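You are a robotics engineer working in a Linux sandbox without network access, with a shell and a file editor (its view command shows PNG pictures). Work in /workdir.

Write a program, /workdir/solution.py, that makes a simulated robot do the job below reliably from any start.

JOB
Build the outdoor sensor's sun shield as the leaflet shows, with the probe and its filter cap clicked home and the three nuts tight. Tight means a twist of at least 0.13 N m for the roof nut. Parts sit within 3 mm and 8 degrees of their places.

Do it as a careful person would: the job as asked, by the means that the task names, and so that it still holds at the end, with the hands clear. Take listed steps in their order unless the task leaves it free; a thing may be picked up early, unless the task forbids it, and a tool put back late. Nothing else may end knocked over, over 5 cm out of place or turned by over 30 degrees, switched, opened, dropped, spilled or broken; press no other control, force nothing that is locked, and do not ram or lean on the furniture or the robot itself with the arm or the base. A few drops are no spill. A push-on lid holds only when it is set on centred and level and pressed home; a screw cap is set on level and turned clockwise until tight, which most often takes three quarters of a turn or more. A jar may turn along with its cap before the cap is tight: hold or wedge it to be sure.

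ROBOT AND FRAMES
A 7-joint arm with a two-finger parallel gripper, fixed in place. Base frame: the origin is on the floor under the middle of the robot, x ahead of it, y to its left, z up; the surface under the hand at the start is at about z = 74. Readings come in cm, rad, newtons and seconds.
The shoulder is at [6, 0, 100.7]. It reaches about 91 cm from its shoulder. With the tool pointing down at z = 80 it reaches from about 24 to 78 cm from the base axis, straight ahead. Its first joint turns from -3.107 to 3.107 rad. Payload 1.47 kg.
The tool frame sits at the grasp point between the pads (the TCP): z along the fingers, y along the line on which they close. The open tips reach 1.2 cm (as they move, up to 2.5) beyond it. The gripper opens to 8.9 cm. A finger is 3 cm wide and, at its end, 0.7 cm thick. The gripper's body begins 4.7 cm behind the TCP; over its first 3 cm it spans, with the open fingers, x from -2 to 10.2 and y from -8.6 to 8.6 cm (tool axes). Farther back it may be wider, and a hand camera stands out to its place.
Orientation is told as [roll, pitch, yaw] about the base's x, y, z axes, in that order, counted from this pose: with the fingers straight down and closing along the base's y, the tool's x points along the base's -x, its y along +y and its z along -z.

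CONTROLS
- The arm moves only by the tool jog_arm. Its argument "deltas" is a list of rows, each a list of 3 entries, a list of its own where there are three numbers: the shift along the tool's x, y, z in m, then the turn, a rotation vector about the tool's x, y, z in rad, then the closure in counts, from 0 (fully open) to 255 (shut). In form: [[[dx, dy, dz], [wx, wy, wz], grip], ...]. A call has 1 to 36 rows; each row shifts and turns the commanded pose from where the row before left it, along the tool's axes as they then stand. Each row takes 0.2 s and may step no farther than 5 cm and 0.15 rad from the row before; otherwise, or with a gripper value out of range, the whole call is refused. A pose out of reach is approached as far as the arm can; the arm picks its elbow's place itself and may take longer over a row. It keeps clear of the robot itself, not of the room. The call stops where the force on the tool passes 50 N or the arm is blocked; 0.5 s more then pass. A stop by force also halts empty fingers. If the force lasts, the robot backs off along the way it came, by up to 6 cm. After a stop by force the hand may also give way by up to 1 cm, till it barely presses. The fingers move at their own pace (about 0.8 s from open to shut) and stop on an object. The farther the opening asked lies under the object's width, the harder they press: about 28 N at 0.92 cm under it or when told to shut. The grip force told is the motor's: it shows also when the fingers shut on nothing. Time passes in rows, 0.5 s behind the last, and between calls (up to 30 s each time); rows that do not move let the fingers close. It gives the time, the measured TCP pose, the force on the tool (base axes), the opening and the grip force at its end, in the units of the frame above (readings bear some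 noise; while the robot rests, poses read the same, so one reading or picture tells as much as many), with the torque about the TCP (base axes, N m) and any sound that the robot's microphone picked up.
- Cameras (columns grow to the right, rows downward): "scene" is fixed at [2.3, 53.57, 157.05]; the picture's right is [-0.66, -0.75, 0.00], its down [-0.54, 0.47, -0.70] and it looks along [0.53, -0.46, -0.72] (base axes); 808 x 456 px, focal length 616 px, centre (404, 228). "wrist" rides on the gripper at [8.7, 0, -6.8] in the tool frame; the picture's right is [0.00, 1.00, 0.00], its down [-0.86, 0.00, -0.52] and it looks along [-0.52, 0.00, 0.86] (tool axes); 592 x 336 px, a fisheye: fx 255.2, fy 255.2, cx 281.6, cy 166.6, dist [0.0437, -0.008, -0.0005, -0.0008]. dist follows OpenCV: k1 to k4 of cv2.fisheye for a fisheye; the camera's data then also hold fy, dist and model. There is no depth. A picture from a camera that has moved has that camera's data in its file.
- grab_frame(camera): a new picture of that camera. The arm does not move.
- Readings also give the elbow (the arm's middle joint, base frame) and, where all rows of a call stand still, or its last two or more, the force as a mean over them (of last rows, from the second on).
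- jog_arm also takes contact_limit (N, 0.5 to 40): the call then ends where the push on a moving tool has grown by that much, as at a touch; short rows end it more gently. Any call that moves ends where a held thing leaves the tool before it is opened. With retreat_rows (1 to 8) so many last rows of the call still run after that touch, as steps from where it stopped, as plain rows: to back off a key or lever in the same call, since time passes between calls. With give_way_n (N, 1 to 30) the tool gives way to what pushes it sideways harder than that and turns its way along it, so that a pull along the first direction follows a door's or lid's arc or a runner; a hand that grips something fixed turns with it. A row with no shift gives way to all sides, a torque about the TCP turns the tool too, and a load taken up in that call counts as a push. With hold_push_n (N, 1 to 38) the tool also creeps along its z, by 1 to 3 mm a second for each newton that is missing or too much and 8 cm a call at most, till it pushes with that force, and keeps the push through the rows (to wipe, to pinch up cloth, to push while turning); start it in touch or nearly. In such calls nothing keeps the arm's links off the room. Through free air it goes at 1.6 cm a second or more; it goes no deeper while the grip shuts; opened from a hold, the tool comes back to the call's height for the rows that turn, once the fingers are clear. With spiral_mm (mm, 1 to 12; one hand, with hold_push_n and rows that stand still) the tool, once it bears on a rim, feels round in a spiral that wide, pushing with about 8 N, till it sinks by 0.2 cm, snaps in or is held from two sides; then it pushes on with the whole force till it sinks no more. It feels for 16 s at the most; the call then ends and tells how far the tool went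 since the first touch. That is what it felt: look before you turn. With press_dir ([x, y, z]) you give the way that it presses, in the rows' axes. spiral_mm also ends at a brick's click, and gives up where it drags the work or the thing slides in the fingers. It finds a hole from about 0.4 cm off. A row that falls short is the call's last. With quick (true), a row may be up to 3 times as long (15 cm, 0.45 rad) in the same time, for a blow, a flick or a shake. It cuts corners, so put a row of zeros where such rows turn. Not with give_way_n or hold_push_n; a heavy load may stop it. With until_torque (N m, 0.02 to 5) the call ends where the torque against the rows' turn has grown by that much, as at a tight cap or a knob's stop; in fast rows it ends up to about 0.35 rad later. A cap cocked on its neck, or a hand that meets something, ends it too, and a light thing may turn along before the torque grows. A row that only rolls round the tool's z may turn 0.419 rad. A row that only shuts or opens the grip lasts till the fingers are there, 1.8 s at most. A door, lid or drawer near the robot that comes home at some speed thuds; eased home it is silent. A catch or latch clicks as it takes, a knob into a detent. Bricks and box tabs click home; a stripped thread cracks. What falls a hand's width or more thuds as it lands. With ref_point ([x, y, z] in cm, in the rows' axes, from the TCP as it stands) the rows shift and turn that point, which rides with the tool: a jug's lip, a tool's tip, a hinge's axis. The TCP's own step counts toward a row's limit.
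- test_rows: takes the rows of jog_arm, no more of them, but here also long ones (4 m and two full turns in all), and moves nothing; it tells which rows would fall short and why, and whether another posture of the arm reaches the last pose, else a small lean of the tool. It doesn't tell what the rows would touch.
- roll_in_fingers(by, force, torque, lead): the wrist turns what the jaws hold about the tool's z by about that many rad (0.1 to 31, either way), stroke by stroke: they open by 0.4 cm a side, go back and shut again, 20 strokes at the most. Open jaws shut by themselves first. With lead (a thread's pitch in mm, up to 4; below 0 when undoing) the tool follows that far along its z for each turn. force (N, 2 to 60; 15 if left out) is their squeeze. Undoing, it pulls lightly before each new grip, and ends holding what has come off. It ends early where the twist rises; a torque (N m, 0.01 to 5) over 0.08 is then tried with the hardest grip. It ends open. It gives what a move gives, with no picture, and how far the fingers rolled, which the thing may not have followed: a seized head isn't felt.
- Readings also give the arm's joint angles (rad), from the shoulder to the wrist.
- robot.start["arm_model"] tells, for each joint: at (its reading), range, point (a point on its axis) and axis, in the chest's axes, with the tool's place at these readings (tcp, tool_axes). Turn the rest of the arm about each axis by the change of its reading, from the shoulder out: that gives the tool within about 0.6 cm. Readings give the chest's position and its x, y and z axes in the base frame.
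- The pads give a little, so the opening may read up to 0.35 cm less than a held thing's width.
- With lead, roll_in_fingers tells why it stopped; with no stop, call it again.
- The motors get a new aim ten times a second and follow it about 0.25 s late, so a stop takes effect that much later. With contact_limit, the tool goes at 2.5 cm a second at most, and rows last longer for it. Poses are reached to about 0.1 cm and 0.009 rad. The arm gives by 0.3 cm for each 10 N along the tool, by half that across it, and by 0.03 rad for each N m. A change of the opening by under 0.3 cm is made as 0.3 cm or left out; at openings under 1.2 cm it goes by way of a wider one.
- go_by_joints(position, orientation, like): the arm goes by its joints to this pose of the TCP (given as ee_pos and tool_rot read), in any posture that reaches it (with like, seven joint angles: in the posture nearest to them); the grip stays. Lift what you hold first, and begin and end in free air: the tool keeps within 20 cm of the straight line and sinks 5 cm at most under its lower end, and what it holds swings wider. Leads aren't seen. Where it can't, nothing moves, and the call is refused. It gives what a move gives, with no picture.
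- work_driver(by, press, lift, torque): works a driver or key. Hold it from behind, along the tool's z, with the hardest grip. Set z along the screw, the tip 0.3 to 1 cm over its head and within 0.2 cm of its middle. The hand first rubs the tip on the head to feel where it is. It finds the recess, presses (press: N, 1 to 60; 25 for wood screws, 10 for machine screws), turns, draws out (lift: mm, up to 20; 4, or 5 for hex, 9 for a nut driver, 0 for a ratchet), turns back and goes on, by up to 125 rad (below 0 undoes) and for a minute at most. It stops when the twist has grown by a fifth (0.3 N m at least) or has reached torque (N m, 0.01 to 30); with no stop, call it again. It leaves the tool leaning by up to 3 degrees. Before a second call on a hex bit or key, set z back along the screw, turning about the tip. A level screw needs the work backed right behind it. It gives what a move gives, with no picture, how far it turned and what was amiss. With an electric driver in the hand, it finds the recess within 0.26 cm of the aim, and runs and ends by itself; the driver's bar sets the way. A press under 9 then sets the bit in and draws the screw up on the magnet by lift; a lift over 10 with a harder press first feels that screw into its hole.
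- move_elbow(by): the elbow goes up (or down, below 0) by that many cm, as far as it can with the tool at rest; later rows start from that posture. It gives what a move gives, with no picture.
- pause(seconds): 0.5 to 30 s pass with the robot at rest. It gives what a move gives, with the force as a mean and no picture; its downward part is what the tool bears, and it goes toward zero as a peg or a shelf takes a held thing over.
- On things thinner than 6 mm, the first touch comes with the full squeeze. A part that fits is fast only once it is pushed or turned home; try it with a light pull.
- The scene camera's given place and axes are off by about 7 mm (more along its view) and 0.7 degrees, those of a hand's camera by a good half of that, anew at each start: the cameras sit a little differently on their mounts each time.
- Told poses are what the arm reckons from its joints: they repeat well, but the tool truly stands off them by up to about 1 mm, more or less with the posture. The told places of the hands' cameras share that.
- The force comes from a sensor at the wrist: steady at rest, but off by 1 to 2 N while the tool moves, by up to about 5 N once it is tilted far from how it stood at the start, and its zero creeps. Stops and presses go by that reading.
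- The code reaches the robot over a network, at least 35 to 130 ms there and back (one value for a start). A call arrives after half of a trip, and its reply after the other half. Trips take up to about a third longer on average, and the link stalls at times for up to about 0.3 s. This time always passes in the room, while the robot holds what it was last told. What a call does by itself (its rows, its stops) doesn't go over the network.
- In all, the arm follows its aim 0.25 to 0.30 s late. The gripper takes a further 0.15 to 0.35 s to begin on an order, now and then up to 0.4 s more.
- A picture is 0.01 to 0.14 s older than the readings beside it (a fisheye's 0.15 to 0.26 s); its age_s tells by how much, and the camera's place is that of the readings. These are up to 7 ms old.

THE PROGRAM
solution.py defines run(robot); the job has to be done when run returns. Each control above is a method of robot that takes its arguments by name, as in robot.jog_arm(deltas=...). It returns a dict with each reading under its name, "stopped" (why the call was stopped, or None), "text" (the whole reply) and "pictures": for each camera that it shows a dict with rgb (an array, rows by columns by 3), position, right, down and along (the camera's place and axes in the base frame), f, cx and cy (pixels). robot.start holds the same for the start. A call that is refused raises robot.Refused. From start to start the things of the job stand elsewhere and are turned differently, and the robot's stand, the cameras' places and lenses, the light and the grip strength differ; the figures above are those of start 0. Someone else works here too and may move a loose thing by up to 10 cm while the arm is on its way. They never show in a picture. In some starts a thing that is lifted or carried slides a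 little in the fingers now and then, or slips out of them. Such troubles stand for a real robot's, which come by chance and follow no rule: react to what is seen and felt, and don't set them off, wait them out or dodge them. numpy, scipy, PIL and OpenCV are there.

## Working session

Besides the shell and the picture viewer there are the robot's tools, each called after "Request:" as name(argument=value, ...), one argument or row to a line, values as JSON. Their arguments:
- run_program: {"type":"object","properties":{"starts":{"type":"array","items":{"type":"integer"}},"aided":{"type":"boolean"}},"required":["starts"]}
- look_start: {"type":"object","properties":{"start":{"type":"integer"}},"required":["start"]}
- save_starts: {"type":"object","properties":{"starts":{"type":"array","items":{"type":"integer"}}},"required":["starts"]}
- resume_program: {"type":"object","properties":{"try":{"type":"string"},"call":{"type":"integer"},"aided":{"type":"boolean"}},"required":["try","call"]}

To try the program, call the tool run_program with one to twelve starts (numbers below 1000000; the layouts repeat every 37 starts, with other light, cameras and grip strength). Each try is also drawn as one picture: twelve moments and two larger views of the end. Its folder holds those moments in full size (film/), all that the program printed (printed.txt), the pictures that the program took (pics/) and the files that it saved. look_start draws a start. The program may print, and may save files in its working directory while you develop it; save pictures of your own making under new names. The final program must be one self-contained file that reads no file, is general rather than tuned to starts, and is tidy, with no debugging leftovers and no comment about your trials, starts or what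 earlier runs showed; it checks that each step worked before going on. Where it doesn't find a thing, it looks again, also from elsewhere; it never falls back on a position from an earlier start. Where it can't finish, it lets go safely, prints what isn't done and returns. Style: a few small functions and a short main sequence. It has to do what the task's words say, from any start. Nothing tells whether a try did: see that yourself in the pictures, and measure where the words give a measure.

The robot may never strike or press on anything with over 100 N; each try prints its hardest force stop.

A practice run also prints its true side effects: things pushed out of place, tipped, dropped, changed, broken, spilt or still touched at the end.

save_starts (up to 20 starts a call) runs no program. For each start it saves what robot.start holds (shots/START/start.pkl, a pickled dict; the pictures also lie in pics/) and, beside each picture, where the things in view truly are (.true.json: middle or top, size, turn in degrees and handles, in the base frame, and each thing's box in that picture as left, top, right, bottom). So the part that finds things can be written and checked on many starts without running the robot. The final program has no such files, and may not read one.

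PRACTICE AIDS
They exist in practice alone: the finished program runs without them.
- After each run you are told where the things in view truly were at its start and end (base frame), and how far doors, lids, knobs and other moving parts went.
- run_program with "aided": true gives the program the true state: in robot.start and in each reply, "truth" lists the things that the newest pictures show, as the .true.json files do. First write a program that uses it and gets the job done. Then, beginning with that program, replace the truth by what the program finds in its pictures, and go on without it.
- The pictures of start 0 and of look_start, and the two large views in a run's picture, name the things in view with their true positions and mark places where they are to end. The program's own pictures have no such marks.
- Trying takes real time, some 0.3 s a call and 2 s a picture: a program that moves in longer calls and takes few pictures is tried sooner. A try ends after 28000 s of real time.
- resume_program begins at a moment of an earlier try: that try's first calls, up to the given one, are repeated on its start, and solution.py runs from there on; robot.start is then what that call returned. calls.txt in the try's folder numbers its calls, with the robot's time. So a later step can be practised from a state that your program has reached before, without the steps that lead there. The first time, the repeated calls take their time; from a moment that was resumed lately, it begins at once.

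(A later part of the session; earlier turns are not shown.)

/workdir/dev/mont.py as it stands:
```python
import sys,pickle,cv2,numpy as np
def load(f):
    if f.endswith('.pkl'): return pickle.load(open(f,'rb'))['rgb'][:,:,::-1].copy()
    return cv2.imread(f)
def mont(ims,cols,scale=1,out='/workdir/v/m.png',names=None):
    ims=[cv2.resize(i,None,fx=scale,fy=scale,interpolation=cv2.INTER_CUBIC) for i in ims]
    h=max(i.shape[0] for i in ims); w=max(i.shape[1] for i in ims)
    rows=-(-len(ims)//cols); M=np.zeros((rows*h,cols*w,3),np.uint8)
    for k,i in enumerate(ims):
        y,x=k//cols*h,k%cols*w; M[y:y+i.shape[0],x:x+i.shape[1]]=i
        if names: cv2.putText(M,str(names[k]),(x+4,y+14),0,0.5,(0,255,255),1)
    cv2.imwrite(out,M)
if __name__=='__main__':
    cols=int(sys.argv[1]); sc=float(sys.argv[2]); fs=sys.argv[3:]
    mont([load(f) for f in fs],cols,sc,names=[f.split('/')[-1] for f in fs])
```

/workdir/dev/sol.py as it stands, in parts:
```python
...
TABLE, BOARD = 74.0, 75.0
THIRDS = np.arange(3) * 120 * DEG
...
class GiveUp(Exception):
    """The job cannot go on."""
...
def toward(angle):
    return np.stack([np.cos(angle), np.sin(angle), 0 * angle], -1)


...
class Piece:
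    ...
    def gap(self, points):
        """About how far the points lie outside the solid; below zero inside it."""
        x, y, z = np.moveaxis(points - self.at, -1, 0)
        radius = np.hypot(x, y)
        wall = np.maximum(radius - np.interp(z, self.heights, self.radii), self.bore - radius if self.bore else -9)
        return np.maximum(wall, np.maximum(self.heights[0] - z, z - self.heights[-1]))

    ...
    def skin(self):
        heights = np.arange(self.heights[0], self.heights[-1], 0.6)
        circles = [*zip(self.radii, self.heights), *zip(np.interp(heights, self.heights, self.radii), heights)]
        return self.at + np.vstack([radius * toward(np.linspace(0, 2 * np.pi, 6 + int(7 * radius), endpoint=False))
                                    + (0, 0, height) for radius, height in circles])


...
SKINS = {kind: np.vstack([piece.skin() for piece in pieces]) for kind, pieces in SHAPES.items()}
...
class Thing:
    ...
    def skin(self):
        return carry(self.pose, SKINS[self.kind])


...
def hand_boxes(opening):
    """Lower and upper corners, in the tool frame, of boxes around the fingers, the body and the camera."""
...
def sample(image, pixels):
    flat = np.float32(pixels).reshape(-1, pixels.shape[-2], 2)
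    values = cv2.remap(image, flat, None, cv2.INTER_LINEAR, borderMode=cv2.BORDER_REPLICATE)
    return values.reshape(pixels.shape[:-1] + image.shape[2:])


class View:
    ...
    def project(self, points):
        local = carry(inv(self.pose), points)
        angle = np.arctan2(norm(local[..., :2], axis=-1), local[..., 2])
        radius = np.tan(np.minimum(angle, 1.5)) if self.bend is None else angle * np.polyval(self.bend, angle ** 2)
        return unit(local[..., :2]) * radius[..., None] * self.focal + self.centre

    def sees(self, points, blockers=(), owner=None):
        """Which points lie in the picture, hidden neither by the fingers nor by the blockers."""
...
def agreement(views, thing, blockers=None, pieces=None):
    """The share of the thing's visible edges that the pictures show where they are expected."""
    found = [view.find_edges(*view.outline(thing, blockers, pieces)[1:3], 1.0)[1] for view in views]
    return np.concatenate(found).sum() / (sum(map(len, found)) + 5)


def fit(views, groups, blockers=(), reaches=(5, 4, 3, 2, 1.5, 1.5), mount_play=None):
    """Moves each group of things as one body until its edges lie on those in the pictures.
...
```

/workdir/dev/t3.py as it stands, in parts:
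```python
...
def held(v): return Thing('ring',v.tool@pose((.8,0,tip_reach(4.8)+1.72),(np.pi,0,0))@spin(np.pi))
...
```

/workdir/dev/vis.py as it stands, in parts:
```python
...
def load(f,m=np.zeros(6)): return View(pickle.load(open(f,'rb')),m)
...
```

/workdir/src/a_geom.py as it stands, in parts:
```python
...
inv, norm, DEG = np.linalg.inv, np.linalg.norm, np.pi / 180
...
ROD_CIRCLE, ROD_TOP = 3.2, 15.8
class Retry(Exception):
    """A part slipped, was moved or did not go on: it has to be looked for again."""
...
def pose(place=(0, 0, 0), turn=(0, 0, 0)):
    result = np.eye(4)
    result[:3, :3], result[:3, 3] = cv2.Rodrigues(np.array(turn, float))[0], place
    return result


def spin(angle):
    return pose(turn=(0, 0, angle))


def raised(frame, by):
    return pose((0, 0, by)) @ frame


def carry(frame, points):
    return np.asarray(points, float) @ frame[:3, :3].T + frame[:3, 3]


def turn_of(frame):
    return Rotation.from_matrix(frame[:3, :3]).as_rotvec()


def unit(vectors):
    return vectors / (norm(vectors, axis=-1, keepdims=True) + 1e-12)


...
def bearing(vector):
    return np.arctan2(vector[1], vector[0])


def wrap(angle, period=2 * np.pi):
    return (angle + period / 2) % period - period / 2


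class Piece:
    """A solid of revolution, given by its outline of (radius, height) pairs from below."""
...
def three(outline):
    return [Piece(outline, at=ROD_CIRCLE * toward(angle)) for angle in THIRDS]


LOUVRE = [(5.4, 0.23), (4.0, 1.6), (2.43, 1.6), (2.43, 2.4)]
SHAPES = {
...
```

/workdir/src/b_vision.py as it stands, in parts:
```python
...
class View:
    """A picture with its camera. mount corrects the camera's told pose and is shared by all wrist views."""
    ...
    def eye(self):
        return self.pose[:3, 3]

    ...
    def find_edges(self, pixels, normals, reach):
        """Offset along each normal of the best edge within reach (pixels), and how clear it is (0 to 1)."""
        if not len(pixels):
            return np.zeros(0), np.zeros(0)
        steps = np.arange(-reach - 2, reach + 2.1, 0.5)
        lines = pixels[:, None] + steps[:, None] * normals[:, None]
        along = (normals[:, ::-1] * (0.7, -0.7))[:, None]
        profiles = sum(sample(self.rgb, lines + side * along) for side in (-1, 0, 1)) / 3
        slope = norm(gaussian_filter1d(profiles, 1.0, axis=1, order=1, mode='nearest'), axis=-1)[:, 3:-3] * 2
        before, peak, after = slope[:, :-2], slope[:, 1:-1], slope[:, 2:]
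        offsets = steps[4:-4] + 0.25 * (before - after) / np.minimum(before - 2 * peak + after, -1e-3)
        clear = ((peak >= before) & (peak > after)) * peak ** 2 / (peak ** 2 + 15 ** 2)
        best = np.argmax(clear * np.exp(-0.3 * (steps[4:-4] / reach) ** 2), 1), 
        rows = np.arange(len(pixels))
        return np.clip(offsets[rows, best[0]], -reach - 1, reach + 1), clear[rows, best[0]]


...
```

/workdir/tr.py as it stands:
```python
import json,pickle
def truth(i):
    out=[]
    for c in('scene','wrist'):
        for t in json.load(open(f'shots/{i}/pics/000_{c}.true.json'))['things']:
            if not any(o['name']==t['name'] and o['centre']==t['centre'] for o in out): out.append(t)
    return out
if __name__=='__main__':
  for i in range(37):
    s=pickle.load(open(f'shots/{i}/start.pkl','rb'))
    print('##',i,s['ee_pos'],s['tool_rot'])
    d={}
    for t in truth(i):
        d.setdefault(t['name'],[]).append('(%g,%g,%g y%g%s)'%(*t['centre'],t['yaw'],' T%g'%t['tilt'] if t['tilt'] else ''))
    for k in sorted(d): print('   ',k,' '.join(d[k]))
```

View /workdir/v/m.png

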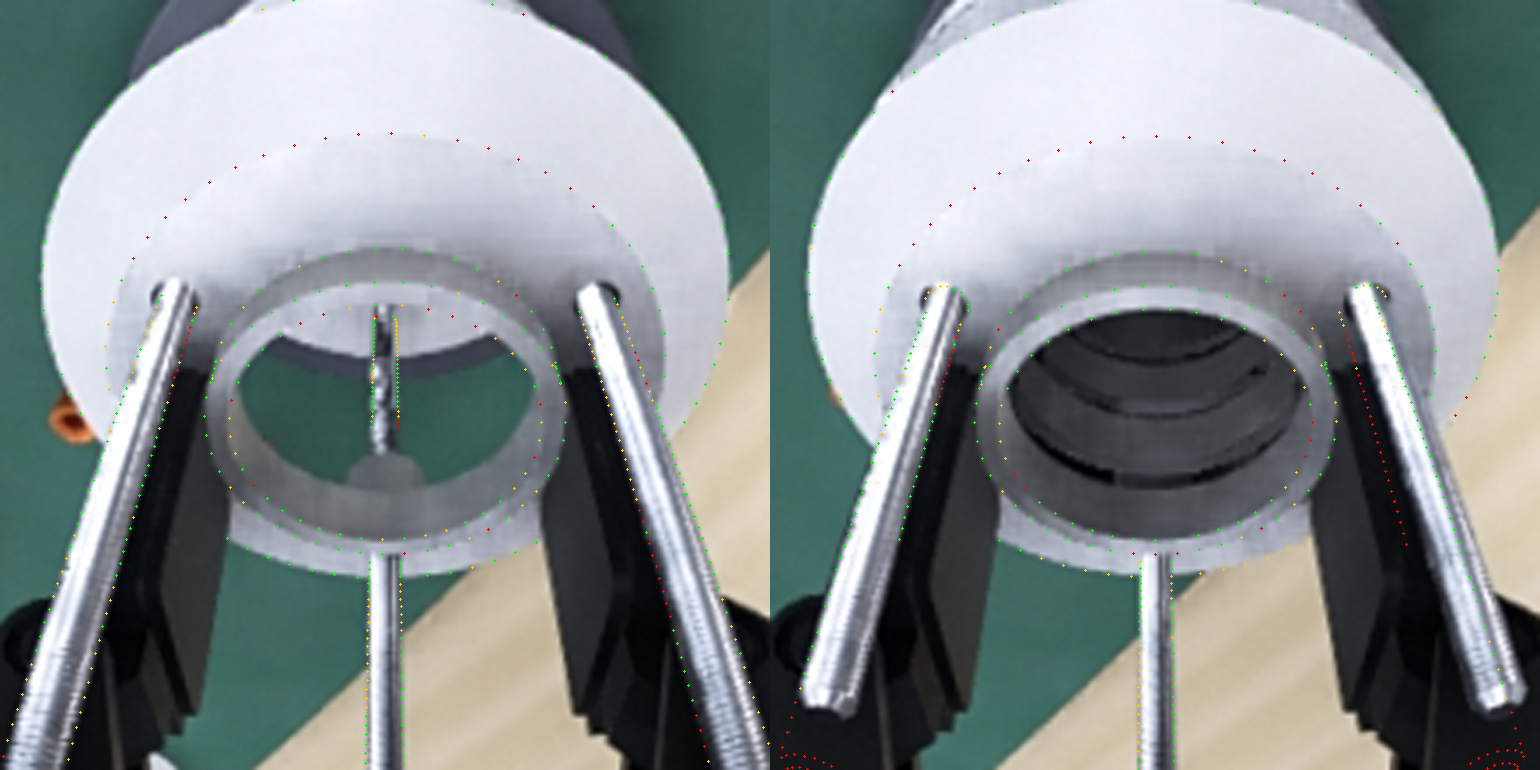

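```bash
cd /workdir; python3 - <<'E'
s=open('src/a_geom.py').read()
a=s.index("LOUVRE = "); b=s.index("SKINS = ")
s=s[:a]+'''LOUVRE = [(5.4, 0.24), (4.0, 1.6), (2.43, 1.6), (2.43, 2.4)]
SHAPES = {
    'foot': [Piece([(5.7, 0), (5.7, 1.2), (4.59, 1.2), (4.59, 1.78), (0.93, 1.78), (0.93, 3.0)]),
             *three([(0.235, 1.8), (0.235, ROD_TOP - 0.08), (0.165, ROD_TOP)])],
    'ring': [Piece(LOUVRE, 2.11), *three([(0.3, 1.6)])],
    'shut louvre': [Piece(LOUVRE), *three([(0.3, 1.6)])],
    'roof': [Piece([(6.0, 0.2), (5.0, 1.2), (0.78, 1.2), (0.78, 2.32)]), *three([(0.3, 1.2)])],
    'probe': [Piece([(0.4, 0), (0.4, 1.0), (0.69, 1.0), (0.69, 5.0), (0.45, 5.0), (0.45, 6.1), (0.35, 6.2)])],
    'cap': [Piece([(0.8, 0), (0.8, 2.1), (0.7, 2.2)])],
    'sleeve': [Piece([(0.6, 0), (0.6, 1.8)], 0.37)],
    'nut': [Piece([(0.62, 0), (0.62, 1.1), (0.99, 1.1), (0.99, 2.19)], 0.27)],
    'holder': [Piece([(0.89, 0), (0.89, 1.2)])],
    'peg': [Piece([(0.25, 0), (0.25, 0.8)])],
}
'''+s[b:]
open('src/a_geom.py','w').write(s)
s=open('src/b_vision.py').read()
s=s.replace("""        best = np.argmax(clear * np.exp(-0.3 * (steps[4:-4] / reach) ** 2), 1), 
        rows = np.arange(len(pixels))
        return np.clip(offsets[rows, best[0]], -reach - 1, reach + 1), clear[rows, best[0]]
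""","""        best = np.arange(len(pixels)), np.argmax(clear * np.exp(-0.3 * (steps[4:-4] / reach) ** 2), 1)
        return np.clip(offsets[best], -reach - 1, reach + 1), clear[best]
""")
open('src/b_vision.py','w').write(s)
E
cat > src/d_arm.py <<'E'


# ---------------------------------------------------------------- the arm

def hand(heading, lean=0.0):
    """The tool's attitude: fingers down, camera toward heading; lean lifts the camera's side."""
    return spin(heading) @ pose(turn=(0, -lean, 0)) @ np.diag([1.0, -1, -1, 1])


def heading_of(tool):
    return bearing(tool[:3, 1]) + np.pi / 2


class Arm:
    """The robot's controls in terms of poses. aim is the commanded pose, pose the measured one."""

    def __init__(self, robot):
        self.robot, self.mount, self.closure, self.held_width = robot, np.zeros(6), 0, None
        model, chest = robot.start['arm_model'], robot.start['chest position']
        self.zero, self.limits = np.array(model['at']), np.array(model['range']) + (0.12, -0.12)
        self.points, self.axes = np.add(model['point'], chest), unit(np.array(model['axis']))
        self.end = pose(np.add(model['tcp'], chest))
        self.end[:3, :3] = Rotation.from_matrix(np.transpose(model['tool_axes'])).as_matrix()
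        self.read(robot.start)

    def read(self, reply, aim=None):
        """Takes in a reply and tells whether the call ran to its end."""
        self.reply, self.joints, self.opening = reply, np.array(reply['joint angles']), reply['width']
        self.force = np.array(reply['ft_force'])
        self.pose = pose(reply['ee_pos'], Rotation.from_euler('xyz', reply['tool_rot']).as_rotvec()) @ hand(np.pi)
        whole = not reply['stopped'] and not any(name.startswith('out of reach') for name in reply)
        self.aim = aim if whole and aim is not None else self.pose
        if self.held_width and abs(self.opening - self.held_width) > 0.3:
            self.held_width = None
            raise Retry('it slipped in the fingers')
        return whole

    def chain(self, joints):
        """The tool's pose and each joint's point and axis at these joint angles."""
        frame, points, axes = np.eye(4), [], []
        for point, axis, angle in zip(self.points, self.axes, joints - self.zero):
            points.append(carry(frame, point)), axes.append(frame[:3, :3] @ axis)
            step = pose(point, axis * angle)
            step[:3, 3] -= step[:3, :3] @ point
            frame = frame @ step
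        return frame @ self.end, np.array(points), np.array(axes)

    def solve(self, goal, seed=None):
        """Joint angles for the goal with the elbow up and the wrist as straight as may be, or None."""
        if norm(goal[:3, 3] - 24.7 * goal[:3, 2] - self.points[1]) > 85:
            return None
        swing = bearing(goal[:3, 3] - 20 * goal[:3, 2] - self.points[0])
        seeds = [(swing, 0.2, 0, 1.9, twist, 0.8, 0) for twist in (0, 1.5, -1.5)] if seed is None else [seed]
        for joints in map(np.array, seeds):
            for count in range(45):
                tool, points, axes = self.chain(joints)
                error = np.r_[(goal - tool)[:3, 3] / 30, turn_of(goal @ inv(tool))]
                slopes = np.vstack([np.cross(axes, tool[:3, 3] - points).T / 30, axes.T])
                undo = slopes.T @ inv(slopes @ slopes.T + 1e-3 * np.eye(6))
                ease = -joints * (0, 0, 0.3, 0, 0.1, 0, 0) * (count < 30 and seed is None)
                step = undo @ error + (np.eye(7) - undo @ slopes) @ ease
                joints = joints + step / max(1, np.abs(step).max() / 0.5)
                joints[:6] = np.clip(joints[:6], *self.limits[:6].T)
                if np.abs(step).max() < 1e-3:
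                    break
            joints[6] = wrap(joints[6])
            if norm(error) < 3e-3 and abs(joints[6]) < self.limits[6, 1]:
                return joints
        return None

    def swing(self, goal, joints):
        angles = Rotation.from_rotvec(turn_of(goal @ hand(np.pi).T)).as_euler('xyz')
        try:
            reply = self.robot.go_by_joints(position=goal[:3, 3].tolist(), orientation=angles.tolist(),
                                            like=joints.tolist())
        except self.robot.Refused:
            return False
        return self.read(reply, goal)

    def slide(self, goal, step=4.0, **stops):
        """Moves the tool along a straight line, step cm a row, and tells whether it got there."""
        start = self.aim
        shift, turn = (goal - start)[:3, 3], turn_of(inv(start) @ goal)
        count = int(max(norm(shift) / step, norm(turn) / 0.14)) + 1
        path = [pose(shift * share) @ start @ pose(turn=turn * share) for share in np.linspace(0, 1, count + 1)]
        rows = [[(frame[:3, :3].T @ shift / count / 100).tolist(), (turn / count).tolist(), self.closure]
                for frame in path[:-1]]
        return all(self.read(self.robot.jog_arm(deltas=rows[k:k + 36], **stops), path[min(k + 36, count)])
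                   for k in range(0, count, 36))

    def rise(self, by, step=4.0, **stops):
        return self.slide(raised(self.aim, by), step, **stops)

    def grip(self, opening):
        self.closure, self.held_width = int(np.clip(round(255 * (1 - opening / 8.89)), 0, 255)), None
        self.rise(0)

    def look(self):
        picture = self.robot.grab_frame(camera='wrist')['pictures']['wrist']
        return View(picture, self.mount, self.pose, self.opening)
E
cat > dev/t4.py <<'E'
from h import *
class R: start=pickle.load(open('/workdir/shots/10/start.pkl','rb'))
a=Arm(R); print(a.pose, a.chain(a.joints)[0])
for p,h,l in [((57,-10,95),60,0),((57,-10,95),-60,0),((57,-10,81),0,60),((67,-10,77),90,-30),((67,-10,77),-90,-30),((45,0,76),90,-30),((45,0,76),-90,-30),((45,0,76),0,-30),((45,0,76),0,45),((45,0,76),90,60),((80,-45,78),-30,40),((67,-44,79),-30,0),((67,3,77),60,60),((57,-10,95),170,0)]:
    t=time.time(); q=a.solve(pose(p)@hand(h*DEG,l*DEG)); print(p,h,l,q,'%.3f'%(time.time()-t), None if q is None else a.chain(q)[1][4])
E
python3 dev/t4.py
```

```text
[[ -1.     0.     0.    38.97]
 [  0.     1.     0.   -24.8 ]
 [  0.     0.    -1.   106.94]
 [  0.     0.     0.     1.  ]] [[ -1.     -0.001  -0.     38.968]
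 [ -0.001   1.     -0.001 -24.846]
 [  0.     -0.001  -1.    106.972]
 [  0.      0.      0.      1.   ]]
(57, -10, 95) 60 0 [-0.199  0.18   0.005  1.871 -0.001  1.091 -1.241] 0.005 [ 49.54   -8.546 119.673]
(57, -10, 95) -60 0 [-0.189  0.179 -0.005  1.871  0.001  1.091  0.853] 0.005 [ 49.541  -8.524 119.673]
(57, -10, 81) 0 60 [-0.396  0.628  0.033  2.561 -0.35  -1.085 -0.039] 0.008 [31.833 -9.702 86.755]
(67, -10, 77) 90 -30 [ 0.107  0.769 -0.149  1.583 -0.559  0.877 -1.191] 0.007 [59.947 -0.114 99.783]
(67, -10, 77) -90 -30 [-0.407  0.884  0.116  1.351  0.449  1.13   1.006] 0.006 [ 60.582 -18.809 100.404]
(45, 0, 76) 90 -30 [ 0.28   0.267 -0.072  2.418 -0.777  0.739 -0.703] 0.003 [ 40.094   7.308 100.273]
(45, 0, 76) -90 -30 [-0.281  0.267  0.072  2.418  0.776  0.74   0.702] 0.003 [ 40.096  -7.307 100.274]
(45, 0, 76) 0 -30 [-0.     0.483  0.     2.027 -0.     1.156 -0.   ] 0.001 [ 50.75    0.002 101.17 ]
(45, 0, 76) 0 45 [ 0.003  0.547 -0.004  2.919 -0.002 -1.109  0.002] 0.002 [22.176 -0.017 88.068]
(45, 0, 76) 90 60 [-0.568  0.553  0.114  2.194  0.912  1.213 -2.735] 0.002 [ 41.999 -17.883  94.375]
(80, -45, 78) -30 40 None 0.033 None
(67, -44, 79) -30 0 None 0.032 None
(67, 3, 77) 60 60 [-0.434  0.755  0.261  1.831  1.376  0.84  -2.442] 0.007 [ 53.532 -10.545  94.365]
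(57, -10, 95) 170 0 None 0.021 None
```

```bash
cd /workdir; sed -i 's/self.points\[1\]) > 85/self.points[1]) > 73/' src/d_arm.py
cat > src/c_find.py <<'E'


# ---------------------------------------------------------------- finding things

def play(across, up, tilt, yaw):
    """Spreads of a pose for fit(): cm across and up, degrees of tilt and yaw."""
    return np.array([across, across, up, tilt * DEG, tilt * DEG, yaw * DEG]) + 1e-5


def level_grid(centre, span, cell):
    steps = np.arange(-round(span / cell), round(span / cell) + 1) * cell
    return centre + np.stack(np.meshgrid(steps, steps, [0.0]), -1)[:, :, 0]


def paint(mask, outlines):
    for outline in outlines:
        cv2.fillConvexPoly(mask, cv2.convexHull(np.int32(np.round(outline * 8))), 1, shift=3)
    return mask


def slices(thing):
    """The thing as convex slices, each given by the points of its two circles."""
    ring = toward(np.linspace(0, 2 * np.pi, 20, endpoint=False))
    for piece in thing.pieces:
        circles = carry(thing.pose, piece.at + ring * piece.radii[:, None, None] + np.outer(piece.heights, (0, 0, 1))[:, None])
        yield from (np.vstack(circles[k:k + 2]) for k in np.flatnonzero(np.diff(piece.heights)))


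def open_pixels(view, things):
    """1 where the picture shows neither these things, nor the fingers, nor the lens's rim."""
    mask = paint(np.zeros(view.rgb.shape[:2], np.uint8), [view.project(points) for thing in things for points in slices(thing)])
    if view.tool is not None:
        for low, high in hand_boxes(view.opening)[:-2]:
            paint(mask, [view.project(carry(view.tool, list(itertools.product(*np.linspace(low, high, 4).T))))])
        mask[norm(np.indices(mask.shape)[::-1].T - view.centre, axis=-1).T > 280] = 1
    mask[[0, -1]] = mask[:, [0, -1]] = 1
    return np.float32(1 - cv2.dilate(mask, np.ones((7, 7))))


def tints(view):
    """Per pixel, from -1 (no) to 1 (yes): whether it is board green, orange or ochre, black, or blue."""
    red, green, blue = np.moveaxis(cv2.GaussianBlur(view.rgb, (0, 0), 0.7), -1, 0)
    greenness, warmth = (green - red) / (green + red + 10), (red - blue) / (red + blue + 20)
    blueness = np.minimum((blue - green) / (blue + green + 20) - 0.14, greenness) / 0.06
    board = np.minimum((greenness - 0.13) / 0.05, -blueness)
    shade = green / np.median(green[board > 1]) if np.any(board > 1) else green / 90
    black = np.min([np.maximum(-board, (0.3 - shade) / 0.1), (1 - shade) / 0.15, (0.15 - warmth) / 0.08], 0)
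    signs = dict(board=board, warm=(warmth - 0.22) / 0.1, black=np.maximum(black, blueness), blue=blueness)
    return {name: np.clip(sign, -1, 1) for name, sign in signs.items()}


def laid_flat(views, images, grid):
    return [sample(image, view.project(grid)) for view, image in zip(views, images)]


def find_board(views, around):
    """The green board's frame, x pointing away from the robot, and its half sizes."""
    grid = level_grid((*around[:2], BOARD), 70, 0.25)
    votes = sum(sample(tints(view)['board'] * open_pixels(view, []), view.project(grid))
                / norm(grid - view.eye, axis=-1) ** 4 for view in views)
    green = cv2.morphologyEx(np.uint8(votes > 0), cv2.MORPH_OPEN, np.ones((5, 5)))
    count, labels, stats, _ = cv2.connectedComponentsWithStats(cv2.dilate(green, np.ones((9, 9))))
    if count < 2 or stats[1:, 4].max() < 10000:
        return None
    corners = cv2.boxPoints(cv2.minAreaRect(np.float32(grid[(labels == 1 + stats[1:, 4].argmax()) & (green > 0), :2])))
    depth, length = sorted([corners[1] - corners[0], corners[2] - corners[1]], key=norm)
    centre = corners.mean(0)
    return pose((*centre, BOARD), (0, 0, bearing(depth * np.sign(depth @ centre)))), np.array([norm(depth), norm(length)]) / 2


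def find_circles(views, radius, centre, span, hidden=()):
    """(strength, middle) of the level circles of this radius around the centre, at its height."""
    cell, best = 0.25, 0
    grid, offsets = level_grid(centre, span + radius, cell), level_grid(0, radius + 1, cell)
    band = np.exp(-((norm(offsets, axis=-1) - radius) / 0.25) ** 2)
    double = 2 * np.arctan2(offsets[..., 1], offsets[..., 0])
    for view in views:
        flat, seen = laid_flat([view] * 2, (view.rgb, open_pixels(view, hidden)), grid)
        slopes = (cv2.Scharr(flat, -1, 1, 0) + 1j * cv2.Scharr(flat, -1, 0, 1)) / 32
        edges = (slopes ** 2).sum(-1) / ((np.abs(slopes) ** 2).sum(-1) + 12 ** 2) * seen
        best = np.maximum(best, (cv2.filter2D(edges.real, -1, band * np.cos(double))
                                 + cv2.filter2D(edges.imag, -1, band * np.sin(double))) / band.sum())
    peaks = (best > 0.3) & (best == cv2.dilate(best, np.ones((21, 21)))) & (norm(grid - centre, axis=-1) < span)
    return sorted(zip(best[peaks], grid[peaks]), key=lambda found: -found[0])


def brightness(view, thing, radius, height):
    circle = radius * toward(np.linspace(0, 2 * np.pi, 24, endpoint=False)) + (0, 0, height)
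    return np.median(sample(view.rgb, view.project(carry(thing.pose, circle)))[..., 0])


def find_turn(views, thing, blockers):
    """Turns a disc until its holes, or the foot until its rods, lie on those in the pictures."""
    options = [Thing(thing.kind, thing.pose @ spin(angle)) for angle in np.arange(-60, 60, 2) * DEG]
    thing.pose = max(options, key=lambda option: agreement(views, option, None, option.pieces[1:])).pose


def nearest_view(views, point):
    return max(views, key=lambda view: view.sees(point + 4 * toward(THIRDS)).sum() - norm(view.eye - point) / 100)


def find_discs(views, centre, span, built):
    """The loose rings, the shut louvre and the roof around the centre."""
    found, discs = [], []
    for kind in ('ring', 'roof'):
        rim = SHAPES[kind][0]
        found += [(*circle, kind) for circle in find_circles(views, rim.radii[0], (*centre[:2], BOARD + 0.2), span, built)]
    for _, middle, kind in sorted(found, key=lambda circle: -circle[0]):
        disc, view = Thing(kind, pose((*middle[:2], BOARD))), nearest_view(views, middle)
        if any(norm((other.middle - middle)[:2]) < 4 for other in discs + built):
            continue
        if kind == 'ring' and brightness(view, disc, 1.2, 2.4) > 0.75 * brightness(view, disc, 4.6, 1.0):
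            disc = Thing('shut louvre', disc.pose)
        fit(views, [([disc], play(0.5, 0.2, 5, 0))], built, (4, 3, 2))
        find_turn([view], disc, built)
        fit(views, [([disc], play(0.2, 0.1, 3, 5))], built, (2, 1.5))
        if agreement([view], disc, built) > 0.3:
            discs.append(disc)
    return discs


def resting(kind, place, tilt, heading=0.0):
    """A small part at rest with its middle over the place: upright (tilt 0), lying, or upside down."""
    piece = SHAPES[kind][0]
    height = piece.radii.max() if abs(np.cos(tilt)) < 0.7 else piece.middle[2]
    return Thing(kind, pose(np.add(place, (0, 0, height)), (0, 0, heading)) @ pose(turn=(0, tilt, 0)) @ pose(-piece.middle))


def best_match(views, signs, options, spot):
    """Shifts each option over the flattened pictures; gives the one that best fills its tint, and how well."""
    cell, best = 0.1, (0, 0, None)
    span, leeway = (7, 3) if options[0].kind == 'probe' else (3.5, 1.2)
    sheets, shifts = laid_flat(views, signs, level_grid(spot, span + leeway, cell)), level_grid(0, leeway, cell)
    for thing in options:
        scores, area = 0, 0
        for view, sheet in zip(views, sheets):
            shadows = [view.eye + (points - view.eye) * (spot[2] - view.eye[2]) / (points[:, 2:] - view.eye[2])
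                       for points in slices(thing)]
            mask = paint(np.zeros((2 * round(span / cell) + 1,) * 2, np.float32),
                         [(shadow - spot + span)[:, :2] / cell for shadow in shadows])
            scores, area = scores + cv2.matchTemplate(sheet, mask, cv2.TM_CCORR), area + mask.sum()
        if scores.max() > best[0]:
            shift = shifts[np.unravel_index(scores.argmax(), scores.shape)]
            best = scores.max(), scores.max() / area, Thing(thing.kind, pose(shift) @ thing.pose)
    return best[2], best[1]


def kinds_at(view, tint, spot):
    """The kinds of small part that the colours around the spot allow."""
    pixels = view.project(level_grid(spot, 1.0 if tint == 'warm' else 5.5, 0.1))
    if tint == 'black':
        near_blue = np.sum(sample(tints(view)['blue'], pixels) > 0) > 20
        return ['probe'] * int(near_blue) + ['nut', 'holder', 'peg']
    red, green, blue = np.average(sample(view.rgb, pixels).reshape(-1, 3), 0,
                                  np.maximum(sample(tints(view)['warm'], pixels).ravel(), 1e-6))
    return ['sleeve' if red - green > 0.52 * (red - blue) else 'cap']


def find_small(views, centre, span, bench, discs):
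    """The probe, the cap, the sleeves and the nuts around the centre, with their holder and pegs."""
    grid, things = level_grid((*centre[:2], BOARD + 0.1), span, 0.2), []
    inside = (norm((grid - centre)[..., :2], axis=-1) < span) & (bench.beyond(grid) < -0.5)
    for tint in ('warm', 'black'):
        hidden = bench.built + (discs + things) * (tint == 'black')
        signs = [tints(view)[tint] * open_pixels(view, hidden) for view in views]
        votes = cv2.GaussianBlur(sum(laid_flat(views, signs, grid)), (0, 0), 1.5) * inside
        for _ in range(16):
            cell = np.unravel_index(votes.argmax(), votes.shape)
            if votes[cell] < 0.3:
                break
            spot = grid[cell]
            votes[norm(grid - spot, axis=-1) < 1] = 0
            floors = set(bench.surface(level_grid(spot, 1.2, 1.2)).ravel())
            options = [resting(kind, (*spot[:2], floor), tilt, heading)
                       for kind in kinds_at(nearest_view(views, spot), tint, spot) for floor in floors
                       for tilt, heading in ATTITUDES[kind]]
            thing, fill = best_match(views, signs, options, spot)
            if fill > 0.3:
                things.append(thing)
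                signs = [sign * open_pixels(view, [thing]) for view, sign in zip(views, signs)]
                votes = np.minimum(votes, cv2.GaussianBlur(sum(laid_flat(views, signs, grid)), (0, 0), 1.5))
    return things


UPRIGHT, LYING = [(0, 0)], [(np.pi / 2, heading * DEG) for heading in range(0, 360, 15)]
ATTITUDES = {'probe': UPRIGHT + LYING, 'nut': UPRIGHT + LYING + [(np.pi, 0)], 'cap': UPRIGHT + LYING[:12],
             'sleeve': UPRIGHT + LYING[:12], 'holder': UPRIGHT, 'peg': UPRIGHT}
E
cat > src/e_bench.py <<'E'


# ---------------------------------------------------------------- the bench and the ways over it

class Bench:
    """What is known of the table: the board, the loose things, and the foot with what is built on it."""

    def __init__(self, frame, half):
        self.frame, self.half, self.loose, self.built = frame, half, [], []

    def surface(self, points):
        return np.where(np.all(np.abs(carry(inv(self.frame), points)[..., :2]) < self.half, -1), BOARD, TABLE)

    def beyond(self, points):
        """How far the points lie outside the work area: the board, a margin, and the table before it."""
        x, y, _ = np.moveaxis(carry(inv(self.frame), points), -1, 0)
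        return np.max([x - self.half[0] - 2, np.abs(y) - self.half[1] - 4, -x - self.half[0] - 20], 0)

    def gaps(self, tool, opening, held=None, skip=None):
        """The room that the hand, with a held part, has to the ground, to the board's rim and to things."""
        boxes = hand_boxes(opening)
        corners = carry(tool, [corner for box in boxes for corner in itertools.product(*box.T)])
        corners[16:24, 2] -= 0.7
        corners[40:, 2] -= 0.7
        if held:
            corners = np.vstack([corners, carry(tool @ held.pose, SKINS[held.kind])])
        x, y, _ = carry(inv(self.frame), corners).T
        bank = np.maximum(1.8 * (x - self.half[0] - 2), np.minimum(2 * (np.abs(y) - self.half[1] - 4), 13))
        ground = np.min(corners[:, 2] - np.maximum(self.surface(corners), TABLE + bank))
        near = carry(inv(self.frame), tool[:3, 3])[:2] + level_grid(0, 6, 0.3)[20, :, :1]
        sides = [np.where(np.arange(2) == k, side * self.half, np.clip(near, -self.half, self.half))
                 for k in range(2) for side in (-1, 1)]
        rim = carry(self.frame, np.pad(np.vstack(sides), ((0, 0), (0, 1)), constant_values=-0.2))
        things = [thing.skin() for thing in self.loose + self.built
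                  if thing is not skip and norm((thing.middle - tool[:3, 3])[:2]) < 28]
        rooms = []
        for points in (rim, np.vstack(things + [np.zeros((1, 3))])):
            local = carry(inv(tool), points)[:, None]
            room = norm(np.maximum(np.maximum(boxes[:, 0] - local, local - boxes[:, 1]), 0), axis=-1).min()
            if held:
                piece = held.pieces[0]
                solid = Piece([(piece.radii.max(), 0), (piece.radii.max(), piece.heights[-1])])
                room = min(room, solid.gap(carry(inv(tool @ held.pose), points)).min())
            rooms.append(room)
        return ground, *rooms

    def crowding(self, tool, opening, held=None, skip=None):
        """A cost that grows as the hand comes near things; infinite where it would touch."""
        ground, rim, things = self.gaps(tool, opening, held, skip)
        return 0.15 / rim + 0.6 / things if ground > 0.08 and rim > 0.15 and things > 0.25 else np.inf

    def wrist_is_clear(self, points):
        """Whether the wrist, given the joints' points, keeps off the table and the things on it."""
        links = np.linspace(points[3], points[4], 6)[3:]
        skins = np.vstack([thing.skin() for thing in self.loose + self.built] + [np.zeros((1, 3))])
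        return links[:, 2].min() > BOARD + 5.5 and norm(skins[:, None] - links, axis=-1).min() > 6


class Job:
    """The arm and the bench together; held is the part in the fingers, with its pose in the tool frame."""

    def __init__(self, robot):
        self.arm, self.bench, self.held = Arm(robot), None, None

    def reachable(self, options):
        """Yields, cheapest first, those (cost, tool pose, ...) options that the arm can take up."""
        for option in sorted((option for option in options if option[0] < np.inf), key=lambda option: option[0]):
            joints = self.arm.solve(option[1])
            if joints is not None and self.bench.wrist_is_clear(self.arm.chain(joints)[1]):
                yield option[1:]

    def swing_is_clear(self, start, end):
        for joints in np.linspace(start, end, 3 + int(np.abs(end - start).max() / 0.06)):
            tool, points, _ = self.arm.chain(joints)
            if min(self.bench.gaps(tool, self.arm.opening, self.held)) < 1.5 or not self.bench.wrist_is_clear(points):
                return False
        return True

    def travel(self, goal):
        """Rises as far as is needed, swings over by the joints and comes down to the goal."""
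        arm, joints = self.arm, self.arm.solve(goal)
        if joints is None:
            return False
        for lift, drop in sorted(itertools.product((0, 3, 6, 10, 15, 21), repeat=2), key=lambda pair: sum(pair) + max(pair)):
            first, last = raised(arm.aim, lift), raised(goal, drop)
            if min(*self.bench.gaps(first, arm.opening, self.held), *self.bench.gaps(last, arm.opening, self.held)) < 1.5:
                continue
            start, end = arm.solve(first, arm.joints), arm.solve(last, joints)
            if start is not None and end is not None and self.swing_is_clear(start, end):
                return (not lift or arm.slide(first)) and arm.swing(last, end) and (not drop or arm.slide(goal))
        return False

    def view_of(self, point, distance, heading, unlike=None):
        """Looks at the point from about this heading; from another side than the unlike view, if given."""
        options = []
        for turn, lean, far in itertools.product(np.arange(-150, 181, 30) * DEG, (0, 20, 40, 55), (1, 1.3)):
            offset = (8.7, 0, -6.8) + distance * far * np.array([-0.36, 0, 0.933])
            tool = pose(point) @ hand(heading + turn, lean * DEG) @ pose(-offset)
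            eye = carry(tool, (8.7, 0, -6.8))
            sight = np.linspace(point, eye, 30)[:, None, :2] - [thing.middle[:2] for thing in self.bench.built[:1] or [Thing('peg', np.eye(4))]]
            blocked = np.any((norm(sight[:, 0], axis=-1) < 6.5) & (np.linspace(point, eye, 30)[:, 2] < BOARD + ROD_TOP))
            alike = 0 if unlike is None else max(0, 0.6 - norm(unit(eye - point) - unit(unlike.eye - point)))
            if min(self.bench.gaps(tool, self.arm.opening, self.held)) > 2:
                options.append((abs(turn) / 3 + lean / 40 + 2 * (far - 1) + 2 * blocked + 5 * alike, tool))
        for tool, in itertools.islice(self.reachable(options), 4):
            if self.travel(tool):
                return self.arm.look()
        raise GiveUp('the arm finds no place to look from')
E
cat > dev/rec.py <<'E'
"""recording proxy used while developing"""
import pickle,time,traceback,numpy as np
class Rec:
    def __init__(s,r):
        s.r=r; s.start=r.start; s.Refused=r.Refused; s.f=open('rec.pkl','wb'); s.lg=open('log.txt','w'); s.n=0; s.t=0; s.truth=None; s.dump('start',{},r.start)
    def dump(s,name,k,o): pickle.dump((name,k,o),s.f); s.f.flush()
    def log(s,*a): print(*a,file=s.lg,flush=True)
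    def __getattr__(s,name):
        def call(**k):
            s.n+=1
            try: o=getattr(s.r,name)(**k)
            except s.r.Refused as e:
                s.dump(name,k,str(e)); s.log('#%d'%s.n,name,'REFUSED',str(e)[:200],k); raise
            s.dump(name,k,dict(o)); s.truth=o.get('truth',s.truth)
            who='<'.join(f.name for f in traceback.extract_stack()[-2:-7:-1] if f.name not in('<genexpr>','slide','rise','swing','look'))
            if name=='grab_frame': s.log('#%d'%s.n,'pic',who); return o
            std={'stopped','text','time','ee_pos','tool_rot','ft_force','moment','width','grip_force','joint angles','elbow',"joints allow a turn about the tool's z of",'chest position','chest axes','truth','pictures','mean force'}
            s.log('#%d'%s.n,name[:3],who,'t%.0f'%o['time'],o['ee_pos'],'F',o['ft_force'],'w',o['width'],(o['stopped'] or '')[:70],{k[:14]:str(v)[:90] for k,v in o.items() if k not in std and not k.startswith('stop')} or '')
            return o
        return call
def load(run):
    out=[]; f=open('/workdir/runs/%s/rec.pkl'%run,'rb')
    while True:
        try: out.append(pickle.load(f))
        except (EOFError,pickle.UnpicklingError): return out
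E
cat > solution.py <<'E'
import sys; sys.path.insert(0,'/workdir/dev')
from sol import *
from rec import Rec
def run(robot):
    robot=Rec(robot); job=Job(robot); arm=job.arm
    views=[View(robot.start['pictures']['scene']),View(robot.start['pictures']['wrist'],arm.mount,arm.pose,arm.opening)]
    b=job.bench=Bench(*find_board(views,arm.pose[:3,3])); ahead=bearing(b.frame[:3,0]); robot.log(b.frame,b.half)
    b.built=[Thing('foot',b.frame@pose((-6,0,0)))]
    for y,d,h in((0,40,0),(16,38,0),(8,32,110),(-8,32,-110),(-16,38,0)):
        job.view_of(carry(b.frame,(-3,y,0)),d,ahead+h*DEG)
    T=robot.r.grab_frame(camera='scene')['truth']
    P=[np.array(t['centre']) for t in T if t['name'] in('filter cap','sensor probe') or (t['name'] in('roof nut','roof sleeve') and (t['tilt'] or t['centre'][2]<75.5))][:4]
    P+=[np.array(t['centre']) for t in T if t['name'] in('shut louvre','louvre ring') and np.hypot(*t['centre'][:2])>82][:1]
    for p in P:
        p[2]=75.5; robot.log('target',p); v=job.view_of(p,20,ahead); job.view_of(p,20,heading_of(arm.pose),v)
E
cat > dev/t5.py <<'E'
from h import *
from tr import truth
for i in range(37):
    s=pickle.load(open(f'/workdir/shots/{i}/start.pkl','rb'))
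    class R: start=s
    a=Arm(R); t=time.time(); V=[View(s['pictures']['scene']),View(s['pictures']['wrist'],a.mount,a.pose,a.opening)]
    F,half=find_board(V,a.pose[:3,3]); f=[t for t in truth(i) if t['name']=='shield foot'][0]
    print(i,carry(inv(F),f['centre'])[:2].round(1),'%.1f'%(bearing(F[:3,0])/DEG-f['yaw']-90),half.round(1),end=' | ' if i%3<2 else '\n')
print(time.time()-t)
E
python3 dev/t5.py
```

```text
0 [-5.8  0.8] -0.5 [15.7 39.6] | 1 [-6.6  0.4] 0.0 [16.1 40.8] | 2 [-5.7  0.3] 0.3 [15.6 38.7]
3 [-6.4 -0.4] 0.0 [15.9 39.9] | 4 [-6.2  0.7] 0.0 [15.6 39.8] | 5 [-6.   0.6] -0.3 [15.6 38.9]
6 [-6.1  0.3] 0.0 [15.8 39.5] | 7 [-6.7  0. ] 0.0 [15.9 39.9] | 8 [-5.7 -0.2] 0.6 [15.8 40.2]
9 [-6.4 -0.2] 0.0 [16.2 40. ] | 10 [-6. -0.] 0.3 [15.7 39.4] | 11 [-6.5 -0.7] 0.2 [16.1 40.7]
12 [-6.5  0.1] 0.1 [16.4 41.3] | 13 [-6.3 -3.4] -0.3 [15.7 35.4] | 14 [-6.7 -0.2] 0.0 [16.6 39.5]
15 [-5.7  0.4] 0.4 [15.9 39.6] | 16 [-6.5 -0. ] 0.0 [16.2 39.1] | 17 [-7.2 -6. ] 0.0 [16.6 33.9]
18 [-6.   0.4] 0.0 [15.8 39.5] | 19 [-6.9 -5.7] 0.0 [16.7 32.9] | 20 [-6.3 -0.5] 0.0 [16.1 39.5]
21 [-5.7 -0.5] -0.8 [15.9 38.9] | 22 [-4.8 -1.6] 0.0 [15.9 38. ] | 23 [-5.4 -0.8] 0.0 [15.5 38.4]
24 [-6.   0.6] 0.0 [16.  39.5] | 25 [-5.4  1.5] 0.0 [15.4 38.4] | 26 [-6.4  0.1] 0.3 [15.9 39.5]
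27 [-7.1 -1. ] 0.0 [16.8 38.5] | 28 [-6.3 -0.3] 0.5 [15.6 39.5] | 29 [-6.7  0.2] -0.4 [15.9 38.7]
30 [-5.9 -3.8] 0.0 [16.  35.8] | 31 [-6.5  0.8] -0.3 [16.2 38.5] | 32 [-6.3 -0.9] 0.0 [15.7 38.6]
33 [-6.4 -0.3] -0.3 [16.1 39.8] | 34 [-6.4  0.2] -0.5 [15.8 39.7] | 35 [-5.6  1.5] -0.4 [15.5 39.9]
36 [-6.2 -1. ] 0.0 [16.5 40.9] | 0.10429835319519043
```

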